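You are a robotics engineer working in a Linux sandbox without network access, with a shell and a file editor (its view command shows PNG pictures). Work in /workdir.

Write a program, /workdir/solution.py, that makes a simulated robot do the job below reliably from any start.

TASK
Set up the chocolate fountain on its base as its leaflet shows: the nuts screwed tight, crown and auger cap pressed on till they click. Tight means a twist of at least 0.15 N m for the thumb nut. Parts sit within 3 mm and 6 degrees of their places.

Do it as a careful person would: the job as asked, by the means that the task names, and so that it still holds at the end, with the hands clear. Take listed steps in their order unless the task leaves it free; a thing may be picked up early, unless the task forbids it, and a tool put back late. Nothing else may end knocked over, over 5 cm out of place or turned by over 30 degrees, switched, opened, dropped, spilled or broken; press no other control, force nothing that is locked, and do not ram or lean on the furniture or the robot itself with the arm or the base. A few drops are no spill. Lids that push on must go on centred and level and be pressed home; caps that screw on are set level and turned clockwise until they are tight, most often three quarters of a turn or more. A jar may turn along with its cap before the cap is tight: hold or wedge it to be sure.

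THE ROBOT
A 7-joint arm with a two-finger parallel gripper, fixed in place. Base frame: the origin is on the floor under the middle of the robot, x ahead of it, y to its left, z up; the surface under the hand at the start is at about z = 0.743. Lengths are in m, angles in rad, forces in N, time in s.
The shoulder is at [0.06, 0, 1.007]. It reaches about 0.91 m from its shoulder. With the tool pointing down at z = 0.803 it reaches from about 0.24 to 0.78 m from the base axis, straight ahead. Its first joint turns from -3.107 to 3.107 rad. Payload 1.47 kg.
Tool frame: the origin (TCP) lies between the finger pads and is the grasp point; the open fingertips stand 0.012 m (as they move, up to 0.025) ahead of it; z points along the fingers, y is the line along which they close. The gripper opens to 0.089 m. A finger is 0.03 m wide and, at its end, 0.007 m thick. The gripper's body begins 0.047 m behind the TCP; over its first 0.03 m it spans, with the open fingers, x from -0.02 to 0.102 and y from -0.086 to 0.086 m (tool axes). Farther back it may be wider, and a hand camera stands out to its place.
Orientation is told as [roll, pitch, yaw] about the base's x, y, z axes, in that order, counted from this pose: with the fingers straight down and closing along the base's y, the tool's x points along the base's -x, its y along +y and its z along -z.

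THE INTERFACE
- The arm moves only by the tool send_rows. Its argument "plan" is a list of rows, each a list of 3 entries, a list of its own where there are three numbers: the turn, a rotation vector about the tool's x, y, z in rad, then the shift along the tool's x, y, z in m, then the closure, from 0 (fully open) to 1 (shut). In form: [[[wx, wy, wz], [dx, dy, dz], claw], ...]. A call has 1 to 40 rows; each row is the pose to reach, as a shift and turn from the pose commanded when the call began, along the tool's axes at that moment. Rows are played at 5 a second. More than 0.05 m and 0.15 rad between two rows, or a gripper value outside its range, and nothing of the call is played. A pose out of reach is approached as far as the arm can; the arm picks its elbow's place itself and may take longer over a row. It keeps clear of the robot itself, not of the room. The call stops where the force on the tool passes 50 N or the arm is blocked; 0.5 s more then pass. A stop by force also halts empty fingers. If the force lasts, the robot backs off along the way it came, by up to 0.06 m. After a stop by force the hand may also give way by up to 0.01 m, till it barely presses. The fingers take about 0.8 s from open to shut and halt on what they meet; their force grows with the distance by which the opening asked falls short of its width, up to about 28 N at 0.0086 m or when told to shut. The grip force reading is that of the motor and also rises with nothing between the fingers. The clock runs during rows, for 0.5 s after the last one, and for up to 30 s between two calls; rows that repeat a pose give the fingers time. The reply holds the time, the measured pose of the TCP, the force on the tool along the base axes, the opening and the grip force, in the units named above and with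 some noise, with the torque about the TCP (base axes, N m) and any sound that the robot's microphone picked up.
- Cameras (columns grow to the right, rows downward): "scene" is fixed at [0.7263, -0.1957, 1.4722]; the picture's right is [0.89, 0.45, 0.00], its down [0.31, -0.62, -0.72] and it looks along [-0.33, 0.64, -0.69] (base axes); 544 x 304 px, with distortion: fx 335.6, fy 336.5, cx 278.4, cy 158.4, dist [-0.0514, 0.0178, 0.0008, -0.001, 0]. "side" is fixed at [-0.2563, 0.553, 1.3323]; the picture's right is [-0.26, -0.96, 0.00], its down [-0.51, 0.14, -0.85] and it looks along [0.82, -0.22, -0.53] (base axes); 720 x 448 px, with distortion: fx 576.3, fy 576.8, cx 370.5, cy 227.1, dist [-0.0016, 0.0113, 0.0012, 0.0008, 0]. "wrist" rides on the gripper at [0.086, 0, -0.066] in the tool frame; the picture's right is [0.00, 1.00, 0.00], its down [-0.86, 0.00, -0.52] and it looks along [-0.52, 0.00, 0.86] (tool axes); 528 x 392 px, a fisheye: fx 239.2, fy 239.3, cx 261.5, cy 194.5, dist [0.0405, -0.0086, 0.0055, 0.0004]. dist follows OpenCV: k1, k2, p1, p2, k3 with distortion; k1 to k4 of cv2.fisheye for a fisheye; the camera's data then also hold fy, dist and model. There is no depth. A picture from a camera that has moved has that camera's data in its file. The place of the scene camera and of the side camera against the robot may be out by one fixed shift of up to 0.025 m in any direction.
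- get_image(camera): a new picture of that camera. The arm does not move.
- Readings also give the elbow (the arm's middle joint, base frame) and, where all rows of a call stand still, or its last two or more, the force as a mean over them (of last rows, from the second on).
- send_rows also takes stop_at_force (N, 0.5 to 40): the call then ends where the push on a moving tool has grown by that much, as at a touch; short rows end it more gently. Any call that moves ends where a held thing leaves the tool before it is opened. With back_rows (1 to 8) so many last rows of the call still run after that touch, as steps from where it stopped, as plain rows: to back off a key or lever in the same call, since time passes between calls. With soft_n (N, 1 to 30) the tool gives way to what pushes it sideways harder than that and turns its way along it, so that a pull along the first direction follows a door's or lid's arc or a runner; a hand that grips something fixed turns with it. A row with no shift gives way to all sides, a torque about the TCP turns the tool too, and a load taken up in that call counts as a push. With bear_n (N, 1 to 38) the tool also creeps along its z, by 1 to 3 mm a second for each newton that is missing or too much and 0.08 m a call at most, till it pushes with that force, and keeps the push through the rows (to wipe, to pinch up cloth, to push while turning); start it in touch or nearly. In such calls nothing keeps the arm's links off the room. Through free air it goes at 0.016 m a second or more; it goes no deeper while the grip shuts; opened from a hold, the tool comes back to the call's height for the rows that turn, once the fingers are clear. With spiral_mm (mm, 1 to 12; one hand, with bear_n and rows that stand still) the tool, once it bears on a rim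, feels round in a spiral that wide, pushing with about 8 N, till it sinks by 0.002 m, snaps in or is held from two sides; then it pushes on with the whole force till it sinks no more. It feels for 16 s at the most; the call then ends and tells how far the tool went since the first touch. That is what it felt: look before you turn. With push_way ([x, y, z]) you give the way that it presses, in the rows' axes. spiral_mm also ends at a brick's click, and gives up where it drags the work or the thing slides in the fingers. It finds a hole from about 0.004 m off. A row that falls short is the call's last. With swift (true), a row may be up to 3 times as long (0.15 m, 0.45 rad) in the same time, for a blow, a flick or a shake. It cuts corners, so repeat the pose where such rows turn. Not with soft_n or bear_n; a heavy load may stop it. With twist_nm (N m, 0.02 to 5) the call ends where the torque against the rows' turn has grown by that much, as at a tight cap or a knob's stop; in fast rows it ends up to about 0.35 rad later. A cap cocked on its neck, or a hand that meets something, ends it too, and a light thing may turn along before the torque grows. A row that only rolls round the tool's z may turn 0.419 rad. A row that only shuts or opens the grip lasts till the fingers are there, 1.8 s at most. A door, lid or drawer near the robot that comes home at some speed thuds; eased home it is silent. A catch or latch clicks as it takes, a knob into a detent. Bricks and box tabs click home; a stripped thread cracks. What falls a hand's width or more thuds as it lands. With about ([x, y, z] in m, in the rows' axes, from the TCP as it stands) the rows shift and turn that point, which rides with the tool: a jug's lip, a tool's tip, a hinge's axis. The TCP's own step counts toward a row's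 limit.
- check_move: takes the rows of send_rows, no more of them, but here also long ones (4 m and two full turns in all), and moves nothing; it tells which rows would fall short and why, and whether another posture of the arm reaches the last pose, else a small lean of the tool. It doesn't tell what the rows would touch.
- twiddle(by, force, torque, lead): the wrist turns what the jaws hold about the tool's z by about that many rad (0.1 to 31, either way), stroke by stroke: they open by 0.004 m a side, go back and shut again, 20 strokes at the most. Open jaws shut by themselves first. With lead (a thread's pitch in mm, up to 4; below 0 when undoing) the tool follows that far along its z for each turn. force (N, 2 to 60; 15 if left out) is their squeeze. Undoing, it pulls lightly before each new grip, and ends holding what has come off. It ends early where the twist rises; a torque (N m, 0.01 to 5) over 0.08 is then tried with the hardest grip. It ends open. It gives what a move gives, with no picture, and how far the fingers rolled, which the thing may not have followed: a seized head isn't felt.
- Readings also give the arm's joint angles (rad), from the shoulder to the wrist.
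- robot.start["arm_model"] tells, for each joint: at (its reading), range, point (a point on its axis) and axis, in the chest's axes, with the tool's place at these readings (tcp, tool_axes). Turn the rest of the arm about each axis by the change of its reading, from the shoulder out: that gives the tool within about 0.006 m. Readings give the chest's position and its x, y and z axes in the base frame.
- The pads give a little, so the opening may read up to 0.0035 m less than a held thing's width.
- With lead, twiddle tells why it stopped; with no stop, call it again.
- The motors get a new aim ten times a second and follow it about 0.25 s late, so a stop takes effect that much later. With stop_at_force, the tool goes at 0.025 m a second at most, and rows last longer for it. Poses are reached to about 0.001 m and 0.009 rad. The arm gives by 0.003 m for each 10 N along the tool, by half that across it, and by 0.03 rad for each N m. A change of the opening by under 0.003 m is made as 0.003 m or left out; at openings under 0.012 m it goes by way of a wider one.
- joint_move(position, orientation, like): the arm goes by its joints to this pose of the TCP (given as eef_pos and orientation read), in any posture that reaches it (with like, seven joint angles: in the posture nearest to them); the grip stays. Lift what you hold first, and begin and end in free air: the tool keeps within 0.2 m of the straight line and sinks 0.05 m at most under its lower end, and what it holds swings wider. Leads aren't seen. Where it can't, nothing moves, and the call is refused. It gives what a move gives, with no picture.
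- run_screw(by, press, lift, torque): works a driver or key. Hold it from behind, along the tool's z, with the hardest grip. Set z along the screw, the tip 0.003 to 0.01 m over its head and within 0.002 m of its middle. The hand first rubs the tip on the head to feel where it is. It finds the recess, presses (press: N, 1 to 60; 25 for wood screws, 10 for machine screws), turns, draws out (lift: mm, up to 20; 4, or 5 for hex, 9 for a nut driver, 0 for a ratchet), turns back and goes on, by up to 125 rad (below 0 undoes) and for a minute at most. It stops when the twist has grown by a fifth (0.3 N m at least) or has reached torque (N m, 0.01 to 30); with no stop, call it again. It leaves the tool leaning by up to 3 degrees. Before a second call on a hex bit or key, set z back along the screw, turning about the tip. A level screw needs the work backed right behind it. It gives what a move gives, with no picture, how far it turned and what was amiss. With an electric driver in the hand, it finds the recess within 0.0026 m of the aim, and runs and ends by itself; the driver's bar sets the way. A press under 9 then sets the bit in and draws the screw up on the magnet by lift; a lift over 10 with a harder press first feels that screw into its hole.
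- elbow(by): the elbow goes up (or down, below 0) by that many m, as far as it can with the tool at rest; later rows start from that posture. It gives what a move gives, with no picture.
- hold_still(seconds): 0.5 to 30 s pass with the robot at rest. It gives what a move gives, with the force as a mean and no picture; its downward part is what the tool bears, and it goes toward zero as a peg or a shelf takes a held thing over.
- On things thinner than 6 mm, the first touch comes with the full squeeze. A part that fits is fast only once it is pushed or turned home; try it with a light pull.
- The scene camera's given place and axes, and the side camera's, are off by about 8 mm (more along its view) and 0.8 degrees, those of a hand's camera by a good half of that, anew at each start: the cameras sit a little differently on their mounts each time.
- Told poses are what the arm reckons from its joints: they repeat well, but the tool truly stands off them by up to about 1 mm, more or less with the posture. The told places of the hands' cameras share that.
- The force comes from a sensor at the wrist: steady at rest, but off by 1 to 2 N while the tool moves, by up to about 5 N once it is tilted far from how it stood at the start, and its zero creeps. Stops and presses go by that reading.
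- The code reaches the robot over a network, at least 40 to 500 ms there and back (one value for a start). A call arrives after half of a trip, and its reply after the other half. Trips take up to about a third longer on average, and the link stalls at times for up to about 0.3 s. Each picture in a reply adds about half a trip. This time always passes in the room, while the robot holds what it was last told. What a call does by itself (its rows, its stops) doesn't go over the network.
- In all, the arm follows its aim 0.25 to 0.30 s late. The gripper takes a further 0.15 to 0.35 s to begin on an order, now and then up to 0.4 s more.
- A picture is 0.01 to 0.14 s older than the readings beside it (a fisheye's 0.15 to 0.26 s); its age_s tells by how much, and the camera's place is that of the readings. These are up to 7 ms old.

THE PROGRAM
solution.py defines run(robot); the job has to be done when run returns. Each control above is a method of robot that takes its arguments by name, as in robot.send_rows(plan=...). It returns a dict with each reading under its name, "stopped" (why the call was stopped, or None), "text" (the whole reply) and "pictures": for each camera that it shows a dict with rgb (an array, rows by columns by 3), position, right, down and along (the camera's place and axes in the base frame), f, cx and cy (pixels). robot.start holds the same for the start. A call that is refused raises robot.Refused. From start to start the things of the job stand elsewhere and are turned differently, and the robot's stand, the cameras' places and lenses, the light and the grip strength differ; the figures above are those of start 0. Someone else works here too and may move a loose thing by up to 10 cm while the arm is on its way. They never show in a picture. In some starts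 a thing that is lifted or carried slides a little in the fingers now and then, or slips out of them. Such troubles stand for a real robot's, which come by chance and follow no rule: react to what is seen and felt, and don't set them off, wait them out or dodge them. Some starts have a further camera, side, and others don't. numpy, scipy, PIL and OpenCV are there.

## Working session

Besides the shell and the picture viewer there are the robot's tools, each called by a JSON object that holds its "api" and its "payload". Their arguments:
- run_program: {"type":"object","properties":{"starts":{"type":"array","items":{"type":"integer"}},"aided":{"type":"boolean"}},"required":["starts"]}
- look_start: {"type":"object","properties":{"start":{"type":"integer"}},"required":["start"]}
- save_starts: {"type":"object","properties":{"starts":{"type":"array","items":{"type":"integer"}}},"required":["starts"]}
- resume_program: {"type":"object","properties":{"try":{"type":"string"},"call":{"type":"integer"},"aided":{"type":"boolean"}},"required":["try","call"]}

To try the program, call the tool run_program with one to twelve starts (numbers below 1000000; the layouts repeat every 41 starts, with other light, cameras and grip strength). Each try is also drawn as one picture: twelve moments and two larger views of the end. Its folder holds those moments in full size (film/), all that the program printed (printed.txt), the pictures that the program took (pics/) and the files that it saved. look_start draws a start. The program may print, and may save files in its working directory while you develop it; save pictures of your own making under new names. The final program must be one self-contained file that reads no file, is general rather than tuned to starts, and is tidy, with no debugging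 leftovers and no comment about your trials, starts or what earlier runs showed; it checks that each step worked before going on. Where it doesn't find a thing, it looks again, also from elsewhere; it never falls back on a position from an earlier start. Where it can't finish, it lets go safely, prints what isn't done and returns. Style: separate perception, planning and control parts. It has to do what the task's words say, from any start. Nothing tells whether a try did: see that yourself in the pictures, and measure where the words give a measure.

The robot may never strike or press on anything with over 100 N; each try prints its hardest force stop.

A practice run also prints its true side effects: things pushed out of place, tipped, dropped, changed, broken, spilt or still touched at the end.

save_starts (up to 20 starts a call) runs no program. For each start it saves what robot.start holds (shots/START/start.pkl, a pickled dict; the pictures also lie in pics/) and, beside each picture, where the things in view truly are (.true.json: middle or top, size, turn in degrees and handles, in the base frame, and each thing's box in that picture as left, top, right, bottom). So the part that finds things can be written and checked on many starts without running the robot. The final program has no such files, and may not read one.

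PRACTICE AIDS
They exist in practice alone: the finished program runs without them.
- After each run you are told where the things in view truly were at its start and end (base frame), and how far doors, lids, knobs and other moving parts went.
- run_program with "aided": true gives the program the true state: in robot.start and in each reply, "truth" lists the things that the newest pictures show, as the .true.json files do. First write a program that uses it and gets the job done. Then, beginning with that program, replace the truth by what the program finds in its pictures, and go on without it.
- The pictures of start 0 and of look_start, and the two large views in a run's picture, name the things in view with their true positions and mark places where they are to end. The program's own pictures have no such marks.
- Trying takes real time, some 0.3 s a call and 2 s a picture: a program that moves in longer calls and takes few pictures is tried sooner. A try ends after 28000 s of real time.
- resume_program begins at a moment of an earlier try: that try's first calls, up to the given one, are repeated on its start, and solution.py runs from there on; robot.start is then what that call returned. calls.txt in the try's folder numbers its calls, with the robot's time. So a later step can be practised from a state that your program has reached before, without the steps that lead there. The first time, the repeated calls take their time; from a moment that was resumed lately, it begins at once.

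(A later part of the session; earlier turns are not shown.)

```bash
cd /workdir && cat dev/src/33_scene.py dev/src/34_tracking.py dev/src/41_kinematics.py dev/src/50_arm.py
```

```text
class Scene:
    """What is known of the table: the mat, the loose parts, and the fountain as far as it is built."""

    def __init__(self, mat):
        self.mat = mat  # its y axis points away from the robot
        self.mat_colour = None
        self.loose = []
        self.built = []
        self.unknown = AUGER.top  # how tall things may be that have not been found

    @property
    def things(self):
        return self.built + self.loose

    @property
    def base(self):
        return self.built[0]

    def find(self, shape):
        return [thing for thing in self.loose if thing.shape is shape]

    def top_view(self, views):
        return TopView(views, self.mat, MAT_SIZE + 0.24, self.mat_colour)

    def others(self, *things):
        return [thing for thing in self.things if thing not in things]

    def distance(self, points, ignore=()):
        """How far points are from the table and the parts, up to about 6 cm."""
        local = self.mat.inverse() @ points
        on_mat = (np.abs(local[..., :2]) < MAT_SIZE / 2 - 0.03).all(-1)
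        distance = np.minimum(local[..., 2] - self.unknown + np.where(on_mat, 3 * MM, MAT_THICKNESS + 3 * MM), 0.06)
        for thing in self.others(*ignore):
            offsets = points - thing.pose.p
            reach = thing.shape.radius + 0.05 + thing.shape.top * np.sin(thing.pose.tilt)
            near = (np.abs(offsets[..., 0]) < reach) & (np.abs(offsets[..., 1]) < reach)
            distance[near] = np.minimum(distance[near], thing.shape.distance(offsets[near] @ thing.pose.R))
        return distance

    def surroundings(self, points):
        """How far points are from where other things may stand: beside the mat and behind it."""
        x, y, z = np.moveaxis(self.mat.inverse() @ points, -1, 0)
        beside = np.clip(1.5 * (np.abs(x) - MAT_SIZE[0] / 2 - 0.03), 0, 0.11)
        behind = np.clip(1.8 * (y - MAT_SIZE[1] / 2 - 0.04), 0, 0.28)
        height = np.maximum(beside, behind)
        return np.where(height > 0, 0.55 * (z - height), 0.06)


def refit(thing, views, others, mat_colour):
    """Fits a loose part to close views; tells whether the last of them still shows it there."""
    shape, before = thing.shape, thing.pose
    lean = 4 * DEG if shape in (SEAL, NUT) else 0.3 * DEG if shape is AUGER else 1.5 * DEG
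    spread = [1.5 * MM, 1.5 * MM, 0.7 * MM, lean, lean, 0]
    fit_among(thing, [before], views, others, spread)
    if shape.period:
        fit_turn([thing], views, others, handicap=0.02)
        fit_among(thing, [thing.pose], views, others, spread[:5] + [1 * MM / shape.radius])
    share = fit([Thing(shape, thing.pose)], views[-1:], others, [0.3 * MM] * 3 + [0] * 3, rounds=1, tries=30)
    if shape.colour:
        share *= min(1, colour_share(thing, views[-1:], others, mat_colour) / 0.5)
    there = share >= max(0.22, 0.5 * thing.share)
    thing.pose, thing.share = (thing.pose, share) if there else (before, 0.0)
    return there


def fit_held(thing, view):
    """Fits a part between the pads, where it may have slid, swung or spun; gives the share that fits."""
    closing = view.tool.R[:, 1]

    def fit_from(pose, slide, swing, spin=0.0):
        thing.pose = pose
        sideways = unit(np.cross(closing, pose.axis))
        frame = Pose(view.tool @ [0, 0, tip_reach(view.width) - 6 * MM],
                     np.c_[sideways, np.cross(pose.axis, sideways), pose.axis])
        return fit([thing], [view], [], [slide, 0.2 * MM, slide, 0.3 * DEG, swing, spin], frame), thing.pose

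    start = thing.pose
    kept, slid = fit_from(start, 0.5 * MM, 0.8 * DEG), fit_from(start, 4 * MM, 7 * DEG)
    thing.share, thing.pose = slid if slid[0] > kept[0] + 0.06 else kept
    if thing.shape is TOWER:
        fit_turn([thing], [view], [], 40 * DEG, handicap=0.05)
        thing.share = fit_from(thing.pose, 0.5 * MM, 0.5 * DEG, 1 * DEG)[0]
    return thing.share


def fit_fountain(built, views, others, shift=1 * MM, turn=0.0):
    """Fits the base with all that is on it; with `turn`, it is looked for that far either way."""
    if shift > 1 * MM:
        base = Thing(BASE, built[0].pose)
        fit([base], views, others + built[1:], [shift, shift, 0.3 * MM, 0, 0, 0])
        carry(built, base.pose)
    if turn:
        fit_turn(built, views, others, turn)
    return fit(built, views, others, [1 * MM, 1 * MM, 0.3 * MM, 0, 0, 0.4 * DEG])


def fit_seated(thing, seat, views, others, height):
    """Fits a part that was put on its seat, where it may have stayed up to `height` too high."""
    guesses = [seat.shifted(rise * UP) for rise in np.arange(0, height + MM, 3 * MM)]
    lean = min(6 * DEG, 1.5 * MM / thing.shape.radius, 3 * MM / thing.shape.top)
    thing.share = fit_among(thing, guesses, views, others, [0.5 * MM, 0.5 * MM, 1.2 * MM, lean, lean, 0])
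    return thing.share


# ======================================================================================
# Planning
# ======================================================================================


class Kinematics:
    """The arm's joints, for many poses at once."""

    FREE = [0, 1, 3, 4, 5, 6]  # the third joint stays at zero, which keeps the elbow up

    def __init__(self, start):
        model = start["arm_model"]
        chest = Pose(start["chest position"], np.transpose(start["chest axes"]))
        self.at = np.array(model["at"])
        self.limits = np.array(model["range"])
        self.points = chest @ model["point"]
        self.axes = unit(np.array(model["axis"]) @ chest.R.T)
        self.tool = chest @ Pose(model["tcp"], np.transpose(model["tool_axes"]))
        self.shoulder = self.points[0]

    def outward(self, point):
        """The heading from the shoulder to a point."""
        return heading_of(point - self.shoulder)

    def forward(self, joints):
        """Tool places, tool axes, joint axes and joint points for rows of joint angles."""
        R = np.tile(np.eye(3), (len(joints), 1, 1))
        shift = np.zeros((len(joints), 3))
        axes, points = [], []
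        for i in range(7):
            axes.append(R @ self.axes[i])
            points.append(R @ self.points[i] + shift)
            turn = rotation(axes[i] * (joints[:, i:i + 1] - self.at[i]))
            R = turn @ R
            shift = np.einsum("nij,nj->ni", turn, shift - points[i]) + points[i]
        return R @ self.tool.p + shift, R @ self.tool.R, np.stack(axes, 1), np.stack(points, 1)

    def inverse(self, poses, near=None):
        """Joint angles for each pose, and how awkward they are (infinite if out of reach)."""
        places = np.array([pose.p for pose in poses])
        axes = np.array([pose.R for pose in poses])
        joints = self._seed(places, axes) if near is None else np.array(near, float)
        joints = np.broadcast_to(joints, (len(poses), 7)).copy()
        for _ in range(30):
            p, R, joint_axes, joint_points = self.forward(joints)
            error = np.c_[places - p, 0.3 * rotation_vector(axes @ R.transpose(0, 2, 1))]
            if norm(error).max() < 1e-4:
                break
            jacobian = np.concatenate(
                [np.cross(joint_axes, p[:, None] - joint_points), 0.3 * joint_axes], 2)[:, self.FREE]
            step = np.linalg.solve(jacobian @ jacobian.transpose(0, 2, 1) + 1e-4 * np.eye(6),
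                                   jacobian @ error[..., None])[..., 0]
            joints[:, self.FREE] += step / np.maximum(norm(step) / 0.5, 1)[:, None]
        if near is None:
            joints = wrap(joints)
        return joints, np.where(norm(error) < 5e-4, self._awkwardness(joints), np.inf)

    def _seed(self, places, axes):
        joints = np.tile([0.0, 0.1, 0.0, 1.5, 0.0, 1.2, 0.0], (len(places), 1))
        joints[:, 0] = self.outward(places - 0.2 * axes[:, :, 2])
        heading = heading_of(axes[:, :, 1]) + np.pi / 2
        joints[:, 6] = wrap(joints[:, 0] - heading)
        return joints

    def _awkwardness(self, joints):
        """Grows near a straight elbow, a straight wrist and the ends of the joints' ranges."""
        room = np.minimum(joints - self.limits[:, 0], self.limits[:, 1] - joints).min(1)
        elbow, wrist = joints[:, 3], joints[:, 5]
        cost = (np.clip((1.0 - elbow) / 0.3, 0, None) ** 2 + np.clip((0.6 - wrist) / 0.3, 0, None) ** 2
                + np.clip((0.4 - room) / 0.3, 0, None) ** 2 + 0.1 * joints[:, 4] ** 2)
        return np.where((room > 0.06) & (elbow > 0.68) & (wrist > 0.25), cost, np.inf)


# ======================================================================================
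# Control
# ======================================================================================


class Arm:
    """Moves the arm. Its `aim` is where the tool would stand if nothing pushed against it."""

    GIVE = 0.3 * MM  # how far to give way for each newton of sideways push

    def __init__(self, robot):
        self.robot = robot
        self.kinematics = Kinematics(robot.start)
        self.clicks = 0
        self._read(robot.start)
        self.aim = self.pose
        self.claw = 0.0

    def _read(self, reply):
        axes = Rotation.from_euler("xyz", reply["orientation"]).as_matrix() @ np.diag([-1.0, 1.0, -1.0])
        self.pose = Pose(reply["eef_pos"], axes)
        self.force = np.array(reply["wrist_force"])
        self.torque = np.array(reply["torque"])
        self.width = reply["gripper_width"]
        self.joints = np.array(reply["joint angles"])
        self.stopped = reply["stopped"]
        self.dropped = "held thing" in (self.stopped or "")
        self.clicks += any(sound in reply["text"] for sound in ("snap", "click"))

    @staticmethod
    def claw_for(width):
        return float(np.clip(1 - width / FULL_OPENING, 0, 1))

    def play(self, poses, claws=None, **options):
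        """Goes through the poses; tells whether it got to their end."""
        claws = claws or [self.claw] * len(poses)
        for first in range(0, len(poses), 40):
            part = list(zip(poses, claws))[first:first + 40]
            steps = [(self.aim.inverse() @ pose, claw) for pose, claw in part]
            plan = [[rotation_vector(step.R).tolist(), step.p.tolist(), claw] for step, claw in steps]
            try:
                self._read(self.robot.send_rows(plan=plan, **options))
            except self.robot.Refused as refusal:
                raise Trouble(f"a move was refused ({refusal})") from None
            self.aim, self.claw = part[-1]
            if self.stopped:
                self.aim = self.pose
                return False
        return True

    def move(self, goal, step=0.04, turn=0.12, rest=1, **options):
        return self.play(line(self.aim, goal, step, turn) + [goal] * rest, **options)

    def reach(self, goal, poses=None):
        """Goes to a pose in free air, and makes up for what the tool then stands off it.

        The joints move in tiny steps, so a small miss is mostly chance and is only partly believed.
        """
        for _ in range(4):
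            if not self.play((poses or line(self.aim, goal, 0.02, 0.08)) + [goal] * 2):
                return False
            distance, angle = self.pose.gap(goal)
            close = distance < 1 * MM and angle < 0.45 * DEG
            self.aim, poses = self.aim.toward(self.pose, 0.25 if close else 0.6 if distance < 2 * MM else 1), None
            if close or distance > 0.012:
                break
        return distance < 3 * MM

    def swing(self, goal, joints):
        """Goes by the joints, through free air; tells whether that could be done."""
        angles = Rotation.from_matrix(goal.R @ np.diag([-1.0, 1.0, -1.0])).as_euler("xyz")
        try:
            self._read(self.robot.joint_move(position=goal.p.tolist(), orientation=angles.tolist(),
                                             like=joints.tolist()))
        except self.robot.Refused:
            return False
        self.aim = self.pose
        return not self.stopped

    def advance(self, shift, force=4.0, step=3 * MM):
        """Goes straight on, but stops at a touch; tells whether it touched."""
        start, way = self.aim, unit(shift)
        if self.move(start.shifted(shift), step, rest=2, stop_at_force=force):
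            return False
        self.aim = start.shifted((self.pose.p - start.p) @ way * way)
        return True

    def press(self, limit, done):
        """Touches what is under the fingertips and pushes it down, ever harder, until done().

        Tells whether it got that far before the push reached its limit.
        """
        unloaded = self.force
        if not self.advance(-0.02 * UP, step=2 * MM):
            return False
        aims, finished = [self.aim], done()
        while not finished and self.force[2] - unloaded[2] < limit and len(aims) < 40:
            aims.append(self.aim.shifted(self.GIVE * level(self.force - unloaded) - 1.5 * MM * UP))
            stopped = not self.play([aims[-1]] * 2)
            finished = done()
            if stopped:
                aims = [self.aim]
                break
        self.play(aims[::-2] + line(aims[0], aims[0].shifted(8 * MM * UP), 4 * MM))
        return finished

    def give_way(self, unloaded):
        """Takes a lasting sideways push as a sign that the aim is off, so that the next move eases it."""
        self.aim = self.aim.shifted(-0.3 * self.GIVE * level(self.force - unloaded))

    def turn_to_stop(self, point, angle, twist):
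        """Turns slowly about the vertical through a point; tells whether something stopped it."""
        poses = [self.aim.turned(part * UP, point) for part in np.linspace(0, angle, int(abs(angle) / (2.3 * DEG)) + 2)]
        return not self.play(poses[1:] + poses[-1:], twist_nm=twist)

    def twist_about(self, point):
        """The torque on the tool about the vertical through a point."""
        return (self.torque + np.cross(self.pose.p - point, self.force))[2]

    def open(self, width):
        """Asks for an opening; 0 is the hardest grip."""
        self.play([self.aim], [self.claw_for(width)])

    def rest(self, seconds=0.5):
        self._read(self.robot.hold_still(seconds=seconds))

    def picture(self, camera="wrist"):
        return self.robot.get_image(camera=camera)["pictures"][camera]
```

```bash
cd /workdir && cat dev/src/42_planner.py
```

```text
def hand_points(width, spacing):
    """Points on the edges of the hand's boxes and on their forward faces."""
    points = []
    for low, high in hand_boxes(width):
        gap = spacing if high[2] > -0.05 else 1.6 * spacing
        ticks = [np.linspace(a, b, int((b - a) / gap) + 2) for a, b in zip(low, high)]
        grid = np.stack(np.meshgrid(*ticks), -1).reshape(-1, 3)
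        points.append(grid[(np.isclose(grid, low) | np.isclose(grid, high)).any(1)])
    return np.concatenate(points)


def part_points(shape):
    """Points round a part's outline."""
    heights = np.linspace(shape.bottom, shape.top, int((shape.top - shape.bottom) / 0.02) + 2)
    radii = np.arange(0, shape.radius + MM, MM)
    points = []
    for height in heights:
        inside = radii[shape.distance(np.outer(radii, [1, 0, 0]) + height * UP) <= 1.5 * MM]
        points.append(circle(inside.max(initial=0), height)[0][::4])
    return np.concatenate(points)


class Grip:
    """How a part is held between the pads, which lie along its axis. Lengths are in mm.

    `foot` is the height on the part at which the fingertips end, `wall` the radius of a wall
    that is pinched instead of the whole part, and `leans` the tool's angles to the part's axis.
    """

    def __init__(self, width, foot, leans, squeeze=0.0, wall=0.0, across=None, lift=40, release=9):
        self.width, self.foot, self.squeeze, self.wall, self.lift = MM * np.array([width, foot, squeeze, wall, lift])
        self.leans, self.across = DEG * np.array(leans), across
        self.opening, self.release = self.width + 13 * MM, self.width + release * MM

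    def variants(self):
        """Tool poses in the part's frame, the preferred first."""
        for lean in self.leans:
            across = MM * (self.across or -13 * np.clip(lean / (40 * DEG), -1, 1))
            dip = (16 * MM + across * np.sign(lean)) * np.sin(abs(lean))
            axes = attitude(0, lean)
            for side in sorted({-self.wall, self.wall}):
                yield Pose([0, side, self.foot + dip] - axes @ [across, 0, tip_reach(self.width)], axes)

    def holds(self, width):
        return max(self.width - 5 * MM, 1.5 * MM) < width < self.width + 2.5 * MM

    def centred(self, in_hand):
        """A part's pose in the tool frame, after the pads have squared and centred it."""
        axis = in_hand.axis
        squared = in_hand.turned(np.cross(axis, unit(axis * [1, 0, 1])), in_hand @ (self.foot * UP))
        return squared.shifted([0, self.wall * np.sign(squared.p[1]) - squared.p[1], 0])


GRIPS = {
    SEAL: Grip(22, 1.8, [0, 12, -12, -24, 24], squeeze=18.5),
    AUGER: Grip(26, 104, [15, 31, 0, 45, -15], lift=60),
    TOWER: Grip(34, 137, [31, 15, 45, 0, 55]),
    NUT: Grip(21.5, 2.2, [-20], across=-5, release=6.5),
    SCREEN: Grip(3, 12.5, [45, 53], wall=68, release=7),
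    TIERS[0]: Grip(55.5, 18.5, [55, 62]),
    TIERS[1]: Grip(51, 18.5, [55, 45, 62]),
    TIERS[2]: Grip(46.5, 18.5, [45, 55, 35]),
    TIERS[3]: Grip(42, 18.5, [35, 45, 25, 55]),
    CROWN: Grip(56, 8, [25, 10, 40, 0, -15]),
    CAP: Grip(25.5, 15.5, [25, 10, 40, 0, -15]),
}
HEADINGS = np.arange(0, 360, 10) * DEG
RIM_OPENING = 19 * MM
PIN_TOP = 172  # mm over the bowl's floor: the top of the seated auger


class Seat:
    """Where a part belongs on the base. Lengths are in mm over the bowl's floor.

    `stops` are the heights at which the part halts on its way down, to be aimed, and `slack`
    is how much too high it may be let go. It fits again after a turn by `period`, and the arm
    needs `leeway` to turn it either way.
    """

    def __init__(self, base, shape, height, stops, slack=2, stud=None, period=0.0, leeway=0.0):
        self.base, self.shape, self.stud, self.period, self.leeway = base, shape, stud, period, leeway
        self.slack = slack * MM
        self.heights = MM * (np.array(stops) - height)
        self.place = Pose(height * MM * UP)
        if stud is not None:
            self.place = upright([0, 0, 0], stud) @ self.place.shifted([STUD_CIRCLE * MM, 0, 0])

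    @property
    def pose(self):
        return self.base.pose @ self.place

    def turn(self, angle):
        self.place = self.place @ upright([0, 0, 0], angle)

    def holds(self, thing):
        offset, tolerance = thing.pose.p - self.pose.p, 4 * MM if self.shape is AUGER else 2 * MM
        return norm(level(offset)) < 2.5 * MM and abs(offset[2]) < tolerance and thing.pose.tilt < 5 * DEG

    def is_under(self, thing):
        """Whether a part has been seen on this seat, if not right down on it."""
        return thing.share > 0.3 and norm(level(thing.pose.p - self.pose.p)) < 4 * MM


class Planner:
    """Chooses poses and ways that the arm can take and that touch nothing."""

    def __init__(self, kinematics, scene):
        self.kinematics, self.scene = kinematics, scene

    def room(self, joints, points, ignore=()):
        """For each posture: the room that points on the tool, and the arm's links, have to the
        parts and the table, and to the surroundings."""
        p, R, axes, hinges = self.kinematics.forward(joints)
        links = np.stack([p - back * R[:, :, 2] for back in (0.2, 0.25)]
                         + [hinges[:, 4] - back * axes[:, 4] for back in (0, 0.07, 0.14, 0.21)]
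                         + [hinges[:, 5] + side * axes[:, 5] for side in (-0.03, 0.03)], 1)
        cloud = np.concatenate([p[:, None] + points @ R.transpose(0, 2, 1), links], 1)
        radii = np.r_[np.zeros(len(points)), np.full(links.shape[1], 0.045)]
        to_parts = self.scene.distance(cloud, ignore)
        to_parts[:, len(points):] += np.where(to_parts[:, len(points):] > 0.055, 1, 0)
        return (to_parts - radii).min(1), (self.scene.surroundings(cloud) - radii + (radii > 0) * 0.02).min(1)

    def costs(self, tools, width, rises=(), ignore=(), margin=1.5 * MM):
        """How bad each tool pose is, with the poses straight above it; and its joint angles."""
        joints, cost = self.kinematics.inverse(tools)
        above = joints
        for rise in rises:
            below = above
            above, more = self.kinematics.inverse([tool.shifted(rise * UP) for tool in tools], below)
            cost += np.where(np.abs(above - below).max(1) < 1.0, more / len(rises), np.inf)
        able = np.flatnonzero(np.isfinite(cost))
        if len(able):
            to_parts, to_surroundings = self.room(joints[able], hand_points(width, 7 * MM), ignore)
            cost[able] += np.where(to_parts > margin, np.clip(1 - (to_parts - margin) / 0.012, 0, None) ** 2 * 2, np.inf)
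            cost[able] += np.clip(1 - to_surroundings / 0.015, 0, None) ** 2
        return cost, joints

    def best(self, tools, width, rises=(), ignore=(), extra=0.0, margin=1.5 * MM):
        """The index of the best tool pose."""
        cost = self.costs(tools, width, rises, ignore, margin)[0] + extra
        if not np.isfinite(cost.min()):
            raise Trouble("the hand cannot get there")
        return cost.argmin()

    def viewpoint(self, target, distance, slant, heading=None, ignore=()):
        """A tool pose from which the camera sees a point, looking `slant` off the vertical."""
        outward = self.kinematics.outward(target)
        tools, extra = [], []
        for turn, change, back in itertools.product(np.arange(-165, 180, 15) * DEG, np.arange(-2, 3) * 9 * DEG, (1, 1.3)):
            sight = np.sin(slant + change) * direction(outward + turn) - np.cos(slant + change) * UP
            eye = target - back * distance * sight
            if any(other.hides(eye, target[None])[0] for other in self.scene.others(*ignore)
                   if norm(np.cross(sight, other.pose.p - eye)) < 0.2):
                continue
            axes = attitude(outward + turn, slant + change + CAMERA_PITCH - 12 * DEG)
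            tools.append(Pose(eye - axes @ CAMERA_MOUNT.p, axes))
            wanted = 0.3 * turn ** 2 if heading is None else 2 * wrap(outward + turn - heading) ** 2
            extra.append(wanted + (change / (15 * DEG)) ** 2 + 5 * (back - 1))
        if not tools:
            raise Trouble("the place is hidden")
        return tools[self.best(tools, FULL_OPENING, extra=np.array(extra), margin=15 * MM)]

    def _placing_costs(self, seat, tool_on_part, turns, thing):
        """How bad it is to put a part down turned by each angle."""
        if seat is None:
            return np.zeros(len(turns))
        width = GRIPS[seat.shape].release
        rises = np.linspace(0, seat.heights[0], 3)[1:]
        return np.mean([self.costs([pose @ tool_on_part for pose in spun(seat.pose, turns + leeway)],
                                   width, rises, [thing], -0.5 * MM)[0]
                        for leeway in sorted({-seat.leeway, 0.0, seat.leeway})], 0)

    def grasp(self, thing, seat, near=None):
        """The tool's pose on a loose part, such that the part can also be put on its seat.

        A grasp that is like the pose `near` is preferred.
        """
        grip = GRIPS[thing.shape]
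        period = seat.period if seat and seat.period else HEADINGS[1]
        matching = np.where(np.abs(wrap(HEADINGS[:, None] - HEADINGS, period)) < DEG, 0, np.inf)
        options = []
        for rank, variant in enumerate(grip.variants()):
            picks = [pose @ variant for pose in spun(thing.pose, HEADINGS)]
            cost = self.costs(picks, grip.opening, [grip.lift, grip.lift + 0.03], [thing])[0] + 0.15 * rank
            if near:
                cost += [3 * near.gap(pick)[1] + 20 * near.gap(pick)[0] for pick in picks]
            if cost.min() < min((option[0] for option in options), default=np.inf):
                cost += (matching + self._placing_costs(seat, variant, HEADINGS, thing)).min(1)
                options.append((cost.min(), picks[cost.argmin()]))
        cost, tool = min(options, key=lambda option: option[0], default=(np.inf, None))
        if not np.isfinite(cost):
            raise Trouble(f"no grasp of the {thing.shape.name} leads to its seat")
        return tool

    def turn_for(self, seat, in_hand, thing):
        """By how much to turn a seat, so that the arm can put the held part on it."""
        turns = np.arange(0, 2 * np.pi - DEG, seat.period or HEADINGS[1])
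        cost = self._placing_costs(seat, in_hand.inverse(), turns, thing)
        if not np.isfinite(cost.min()):
            raise Trouble(f"the {seat.shape.name} is held so that it cannot be put on")
        return turns[cost.argmin()]

    def parking(self, thing, in_hand):
        """A tool pose that stands the held part on a roomy spot of the mat."""
        x, y = np.meshgrid(np.arange(-0.24, 0.25, 0.015), np.arange(-0.14, 0.15, 0.015))
        spots = self.scene.mat @ np.c_[x.ravel(), y.ravel(), 0 * x.ravel()]
        room = np.min([norm(level(spots - other.pose.p)) - other.shape.radius for other in self.scene.things], 0)
        room = np.minimum(room - thing.shape.radius, 0.04) - 0.01 * np.abs(norm(level(spots - self.kinematics.shoulder)) - 0.5)
        order = [k for k in np.argsort(-room)[:12] if room[k] > 0]
        if not order:
            raise Trouble(f"there is no room for the {thing.shape.name}")
        tools = [upright(spots[k], heading) @ in_hand.inverse() for k in order for heading in HEADINGS[::3]]
        extra = np.repeat(-100 * room[order], len(HEADINGS[::3]))
        return tools[self.best(tools, GRIPS[thing.shape].release, [0.04], extra=extra)]

    def fingertips_over(self, point, width):
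        """A tool pose, as upright as may be, with the fingertips a little over a point."""
        leans, headings = np.meshgrid(DEG * np.array([0, 5, 10, 15]), HEADINGS)
        axes = [attitude(heading, lean) for heading, lean in zip(headings.flat, leans.flat)]
        tools = [Pose(point + 0.01 * UP - R @ [0, 0, tip_reach(width)], R) for R in axes]
        return tools[self.best(tools, width, [0.015], extra=leans.ravel() / (5 * DEG), margin=-5 * MM)]

    def stroke(self, stud):
        """The first and last heading between which the hand can turn a nut on a stud."""
        grip, headings = GRIPS[NUT], np.arange(52, -53, -4) * DEG
        tools = [pose @ next(grip.variants()) for pose in spun(stud, headings)]
        cost, joints = self.costs(tools, grip.release, [0.025], self.scene.built)
        first, best = 0, (0.0, 0.0)
        for last in range(len(headings)):
            if not np.isfinite(cost[last]):
                first = last + 1
            elif np.abs(joints[last] - joints[max(last - 1, first)]).max() > 0.4:
                first = last
            elif headings[first] - headings[last] > best[0] - best[1]:
                best = (headings[first], headings[last])
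        return best

    def rim_path(self, angle, place):
        """Tool poses that pinch the bowl's rim and draw the base round and to a place.

        The turn is cut short if need be. Also gives the pose in which the base will end.
        """
        slope, options = 47.5 * DEG, []
        for heading, side in itertools.product(HEADINGS, (-1, 1)):
            out = direction(heading)
            along, across = -np.cos(slope) * out - np.sin(slope) * UP, side * np.cross(UP, out)
            pinch = Pose(92 * MM * out + 20.5 * MM * UP - 5 * MM * along, np.c_[across, np.cross(along, across), along])
            stations = self._base_stations(out, angle, place)
            clear = pinch.shifted(-0.04 * along)
            tools = [stations[0] @ clear] + [station @ pinch for station in stations] + [stations[-1] @ clear]
            crowded = any(norm(level(thing.pose.p - station.p)) < 0.07 + thing.shape.radius
                          for thing in self.scene.loose for station in stations)
            options.append((tools, stations[-1], (norm(level(stations[-1].p - place)) / 0.02) ** 2 + 20 * crowded))
        cost, joints = self.costs([tool for option in options for tool in option[0]], RIM_OPENING, [0.03], self.scene.built)
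        smooth = np.abs(np.diff(joints.reshape(len(options), -1, 7), axis=1)).max((1, 2)) < 0.8
        cost = np.where(smooth, cost.reshape(len(options), -1).mean(1), np.inf) + [option[2] for option in options]
        if cost.min() > 8 and abs(angle) > 25 * DEG:
            return self.rim_path(0.75 * angle, place)
        if not np.isfinite(cost.min()):
            raise Trouble("the base cannot be turned")
        return options[cost.argmin()][:2]

    def _base_stations(self, out, angle, place):
        """Poses of the base as it is drawn by the rim at `out`: it slides, turns, and slides again.

        Drawn sideways, it turns about a point on its other side; drawn in or out, it only slides.
        """
        base, pivot = self.scene.base.pose, -35 * MM * out
        turned = base.turned(angle * UP, base @ pivot)
        ways = np.array([base.R @ out, turned.R @ out])
        slides = np.clip(np.linalg.solve(ways @ ways.T + 0.15 * np.eye(2), ways @ (place - turned.p)), -0.03, 0.03)
        slid = base.shifted(slides[0] * ways[0])
        stations = [base] + [slid.turned(part * UP, slid @ pivot) for part in np.linspace(0, angle, 6)]
        return stations + [stations[-1].shifted(slides[1] * ways[1])]

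    def resting_pose(self, tool):
        """A high pose near the robot, on the tool's side."""
        joints = np.array([[self.kinematics.outward(tool.p), -0.2, 0, 1.6, 0, 1.35, 0]])
        p, R = self.kinematics.forward(joints)[:2]
        return Pose(p[0], R[0]), joints[0]

    def route(self, start, start_joints, goal, width, held=None):
        """Poses from start to goal: straight up, over by the joints, and straight down."""
        points = hand_points(width, 14 * MM)
        if held:
            points = np.r_[points, start.inverse() @ (held.pose @ part_points(held.shape))]
        goal_joints, cost = self.kinematics.inverse([goal])
        if not np.isfinite(cost[0]):
            raise Trouble("the hand cannot get there")
        rises = [0, 0.02, 0.05, 0.09, 0.14, 0.19, 0.24, 0.30, 0.36]
        ups = self._column(start, self.kinematics.inverse([start], np.r_[start_joints[:2], 0, start_joints[3:]])[0], rises)
        downs = self._column(goal, goal_joints, rises)
        ends = np.minimum(*self.room(np.array([ups[0], downs[0]]), points))
        best = (-np.inf, None)
        for detour in (False, True):
            for a, b in sorted(itertools.product(range(len(ups)), range(len(downs))), key=sum):
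                stations = [ups[a]] + ([self._retreat(ups[a], downs[b])] if detour else []) + [downs[b]]
                path = self._between(stations)
                places = self.kinematics.forward(path)[0]
                needed = np.minimum(0.022, np.minimum(
                    ends[0] - 2 * MM + 0.5 * norm(places - start.p), ends[1] - 2 * MM + 0.5 * norm(places - goal.p)))
                spare = (np.minimum(*self.room(path, points)) - needed).min()
                if spare > best[0]:
                    best = (spare, (a, b, path))
                if spare >= 0:
                    break
            if best[0] >= 0:
                break
        if best[0] < -0.012:
            raise Trouble("there is no free way")
        a, b, path = best[1]
        over = [Pose(p, R) for p, R in zip(*self.kinematics.forward(path)[:2])]
        corners = [start, start.shifted(rises[a] * UP)] + over[1:-1] + [goal.shifted(rises[b] * UP), goal]
        return [pose for here, there in itertools.pairwise(corners) for pose in line(here, there, 0.045, 0.14)]

    def _column(self, tool, joints, rises):
        """Postures for a pose and those above it, as far up as the arm reaches."""
        column = [joints[0]]
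        for rise in rises[1:]:
            joints, cost = self.kinematics.inverse([tool.shifted(rise * UP)], joints)
            if not np.isfinite(cost[0]):
                break
            column.append(joints[0])
        return column

    @staticmethod
    def _retreat(a, b):
        """A high posture near the robot, half way between two others."""
        middle = (a + b) / 2
        return np.array([middle[0], -0.3, 0, 1.65, 0, 1.3, middle[6]])

    def _between(self, stations):
        path = [stations[0]]
        for a, b in itertools.pairwise(stations):
            p, R = self.kinematics.forward(np.linspace(a, b, 9))[:2]
            gaps = np.array([Pose(p[k], R[k]).gap(Pose(p[k + 1], R[k + 1])) for k in range(8)])
            path += list(np.linspace(a, b, int(8 * (gaps / [0.04, 0.125]).max()) + 2)[1:])
```

```bash
cd /workdir && cat dev/src/60_worker.py
```

```text
SURVEY_ROUNDS = [
    ([(-0.2, -0.09), (0, -0.09), (0.2, -0.09), (0.2, 0.1), (0, 0.1), (-0.2, 0.1)], 8 * DEG),
    ([(-0.3, 0), (-0.1, -0.15), (-0.1, 0.12), (0.1, 0.12), (0.1, -0.15), (0.3, 0)], 22 * DEG),
]
SEARCH = np.r_[np.zeros((1, 3)), 1.1 * MM * direction(DEG * np.array([0, 120, 240, 60, 180, 300])),
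               2 * MM * direction(DEG * np.array([30, 150, 270, 90, 210, 330]))]


class Worker:
    """The robot's skills: to travel, look, pick up, put down and press, always checking by eye."""

    def __init__(self, robot):
        self.arm = Arm(robot)
        mat = find_mat([Picture(data) for data in robot.start["pictures"].values()])
        if mat.R[:, 1] @ (mat.p - self.arm.kinematics.shoulder) < 0:
            mat = mat @ upright([0, 0, 0], np.pi)
        self.scene = Scene(mat)
        self.planner = Planner(self.arm.kinematics, self.scene)
        self.mount = CAMERA_MOUNT
        self.calibrated = False
        self.held = None
        self.in_hand = None  # the held part's pose in the tool frame

    # -- moving

    def held_pose(self):
        return self.arm.pose @ self.in_hand

    def travel(self, goal, width=None):
        """Goes to a pose by a free way. Empty fingers take the given opening on the way."""
        arm = self.arm
        if width is not None:
            arm.claw = arm.claw_for(width)
        for _ in range(3):
            if self.held:
                self.held.pose = self.held_pose()
            poses = self.planner.route(arm.aim, arm.joints, goal, max(arm.width, width or 0), self.held)
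            if arm.reach(goal, poses):
                return
            self.check_load()
            self.untangle()
        raise Trouble(f"the arm does not get there: {arm.stopped}")

    def check_load(self):
        if self.held and (self.arm.dropped or not GRIPS[self.held.shape].holds(self.arm.width)):
            raise Trouble(f"the {self.held.shape.name} left the fingers")

    def untangle(self):
        """Rises into free air and takes a plain posture there."""
        arm = self.arm
        self.rise(max(0.02, TABLE_Z + 0.38 - arm.pose.p[2]))
        goal, joints = self.planner.resting_pose(arm.pose)
        for elbow in (0, 0.7, -0.7):
            if arm.swing(goal, joints + [0, 0, elbow, 0, 0, 0, 0]):
                return

    def rise(self, height):
        self.arm.move(self.arm.aim.shifted(height * UP), 0.015)

    # -- looking

    def look(self):
        self.arm.rest()
        if self.held:
            self.held.pose = self.held_pose()
        return View(self.arm.picture(), self.arm.pose, self.arm.width, self.mount)

    def look_at(self, point, distance, slant, heading=None, ignore=()):
        self.travel(self.planner.viewpoint(point, distance, slant, heading, ignore), None if self.held else FULL_OPENING)
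        return self.look()

    def look_round(self, point, distance, slant, turns, ignore=()):
        """Views of a point from several sides, as far as the hand gets there."""
        for turn in turns:
            try:
                yield self.look_at(point, distance, slant, self.arm.kinematics.outward(point) + turn, ignore)
            except Trouble:
                self.check_load()

    def in_the_way(self, *things):
        """All that may hide the given things."""
        return self.scene.others(*things) + ([self.held] if self.held and self.held not in things else [])

    def survey(self, wanted):
        """Finds the base and the wanted loose parts anew, with further views while some are missing."""
        scene, views = self.scene, []
        scene.loose, scene.unknown = [], max((shape.top for shape in wanted), default=0)
        for spots, slant in SURVEY_ROUNDS:
            for spot in spots:
                try:
                    views.append(self.look_at(scene.mat @ [*spot, 0], 0.32, slant))
                except Trouble:
                    continue
            if len(views) < 2:
                continue
            if not self.calibrated:
                self.mount = calibrate(views, CAMERA_MOUNT, [4 * MM, 4 * MM, 10 * MM] + [0.012] * 3)[0]
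                scene.mat_colour = colour_of_mat(scene.mat, views)
            if not self.find_fountain(views):
                continue
            if not self.calibrated:
                self.mount = calibrate(views, self.mount, [1 * MM] * 3 + [0.007] * 3, [scene.base])[0]
                self.calibrated = True
            scene.loose = detect(wanted, views, scene.top_view(views), scene.built)
            if len(scene.loose) == len(wanted):
                break
        if not scene.built:
            raise Trouble("the base is not to be found")
        scene.unknown = max((shape.top for shape in wanted if not scene.find(shape)), default=0)

    def find_fountain(self, views):
        """Looks for the base, with all that is on it, where it was and anywhere else."""
        scene = self.scene
        found = detect([BASE], views, scene.top_view(views), [])
        if not scene.built:
            scene.built = found
            return bool(found)
        before, results = scene.base.pose, []
        for place in [before.p] + [base.pose.p for base in found]:
            carry(scene.built, before.shifted(level(place - before.p)))
            share = fit_fountain(scene.built, nearest_views(views, place), self.in_the_way(*scene.built), 6 * MM, 55 * DEG)
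            results.append((share, scene.base.pose))
        share, pose = max(results, key=lambda result: result[0])
        carry(scene.built, pose if share > 0.3 else before)
        return share > 0.3

    def refind_fountain(self):
        views = []
        for view in self.look_round(self.scene.base.pose.p, 0.33, 22 * DEG, DEG * np.array([-45, 45, 0, 90, -90]),
                                    self.scene.built):
            views.append(view)
            if len(views) > 1 and self.find_fountain(views):
                return
        raise Trouble("the base is not to be found")

    def check_fountain(self, views, ignore=()):
        """Fits the fountain to fresh views, so that it is known as the hand now stands."""
        scene = self.scene
        before = scene.base.pose
        others = [thing for thing in self.in_the_way(*scene.built) if thing not in ignore]
        if fit_fountain(scene.built, views, others) < 0.2:
            carry(scene.built, before)
            return False
        return True

    def check_held(self):
        """Takes a picture and fits the held part in it."""
        view = self.look()
        if fit_held(self.held, view) < 0.2:
            raise Trouble(f"the {self.held.shape.name} is not seen between the fingers")
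        self.in_hand = view.tool.inverse() @ self.held.pose
        return view

    # -- handling

    def pick(self, thing, seat):
        """Looks twice on the way down to a loose part, grips it and lifts it a little."""
        arm, scene, grip = self.arm, self.scene, GRIPS[thing.shape]
        tool, views = self.planner.grasp(thing, seat), []
        for height in (grip.lift + 0.03, 0.025):
            self.travel(tool.shifted(height * UP), grip.opening)
            views.append(self.look())
            if not refit(thing, views, scene.others(thing), scene.mat_colour):
                raise Trouble(f"the {thing.shape.name} is no longer where it was")
            tool = self.planner.grasp(thing, seat, near=tool)
        self.travel(tool.shifted(0.025 * UP))
        if arm.advance(tool.p - arm.pose.p, step=5 * MM) and arm.pose.p[2] > tool.p[2] + 2 * MM:
            raise Trouble(f"the fingers met something on their way to the {thing.shape.name}")
        arm.open(grip.squeeze)
        if not grip.holds(arm.width):
            arm.open(grip.opening)
            raise Trouble(f"the fingers did not close on the {thing.shape.name}")
        scene.loose.remove(thing)
        self.held, self.in_hand = thing, grip.centred(arm.pose.inverse() @ thing.pose)
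        if not arm.move(arm.aim.shifted(grip.lift * UP), 0.008):
            raise Trouble(f"the {thing.shape.name} did not come up: {arm.stopped}")
        self.check_held()

    def hover(self, pose):
        """Brings the held part to a pose close by."""
        if not self.arm.reach(pose @ self.in_hand.inverse()):
            raise Trouble(f"the {self.held.shape.name} cannot be held over its place")

    def aim_at(self, seat, height):
        """Sets the held part that high over its seat, as both are seen in one picture."""
        for _ in range(3):
            self.hover(seat.pose.shifted(height * UP))
            view = self.check_held()
            if not self.check_fountain([view]):
                raise Trouble("the fountain is not seen where it was")
            distance, angle = self.held.pose.gap(seat.pose.shifted(height * UP))
            if distance < 1.5 * MM and angle < 2 * DEG:
                break
        self.hover(seat.pose.shifted(height * UP))

    def bring(self, seat):
        """Carries the held part over its seat and aims it at each stop on the way down."""
        self.travel(seat.pose.shifted(seat.heights[0] * UP) @ self.in_hand.inverse())
        for height in seat.heights:
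            self.lower_to(seat, height)
            self.aim_at(seat, height)

    def height_over(self, seat):
        return self.held_pose().p[2] - seat.pose.p[2]

    def lower_to(self, seat, height, slack=2 * MM, turns=(0.0,)):
        """Lowers the held part. Where it catches too high, it tries other turns and places."""
        if self.height_over(seat) < height + 1 * MM:
            return
        for offset, turn in itertools.product(SEARCH, turns):
            if offset.any() or turn:
                self.rise(3 * MM)
                self.hover((seat.pose @ upright(offset, turn)).shifted(self.height_over(seat) * UP))
            self.arm.advance((height - self.height_over(seat)) * UP)
            self.check_load()
            if self.height_over(seat) < height + slack:
                return seat.turn(turn)
        raise Trouble(f"the {self.held.shape.name} does not go down")

    def release(self, rise=0.03):
        """Lets go of the held part and draws the hand up."""
        thing = self.held
        thing.pose, self.held = self.held_pose(), None
        self.scene.loose.append(thing)
        self.arm.open(GRIPS[thing.shape].release)
        if rise:
            self.rise(rise)
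        return thing

    def lift_clear(self):
        """Draws the held part up off the fountain."""
        pose, base = self.held_pose(), self.scene.base.pose
        on_axis = norm(level(pose.p - base.p)) < 0.02 and len(self.scene.built) > 1
        self.rise(max(base.p[2] + (PIN_TOP + 8 if on_axis else 35) * MM - pose.p[2], 0.01))

    def put_down(self):
        """Stands the held part on a free spot of the mat."""
        tool = self.planner.parking(self.held, self.in_hand)
        self.travel(tool.shifted(0.02 * UP))
        self.arm.advance(-0.024 * UP, step=2 * MM)
        self.release(GRIPS[self.held.shape].lift)

    def press(self, point, width, limit, done):
        """Presses on a point from above with the fingertips."""
        self.travel(self.planner.fingertips_over(point, width), width)
        return self.arm.press(limit, done)

    def fingertip_height(self):
        tool = self.arm.pose
        return (tool @ [0, 0, tip_reach(self.arm.width)])[2] - 14 * MM * abs(tool.R[2, 0])

    def sits(self, thing, seat):
        """Looks whether a part sits on its seat, from where the hand is and then from elsewhere."""
        views, top = [], seat.pose @ (thing.shape.top * UP)
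        for view in itertools.chain([self.look()], self.look_round(top, 0.2, 35 * DEG, (-50 * DEG, 50 * DEG), [thing])):
            views.append(view)
            self.check_fountain([view], [thing])
            if fit_seated(thing, seat.pose, views, self.in_the_way(thing), 0.012) > 0.25 and seat.holds(thing):
                return True
        return False
```

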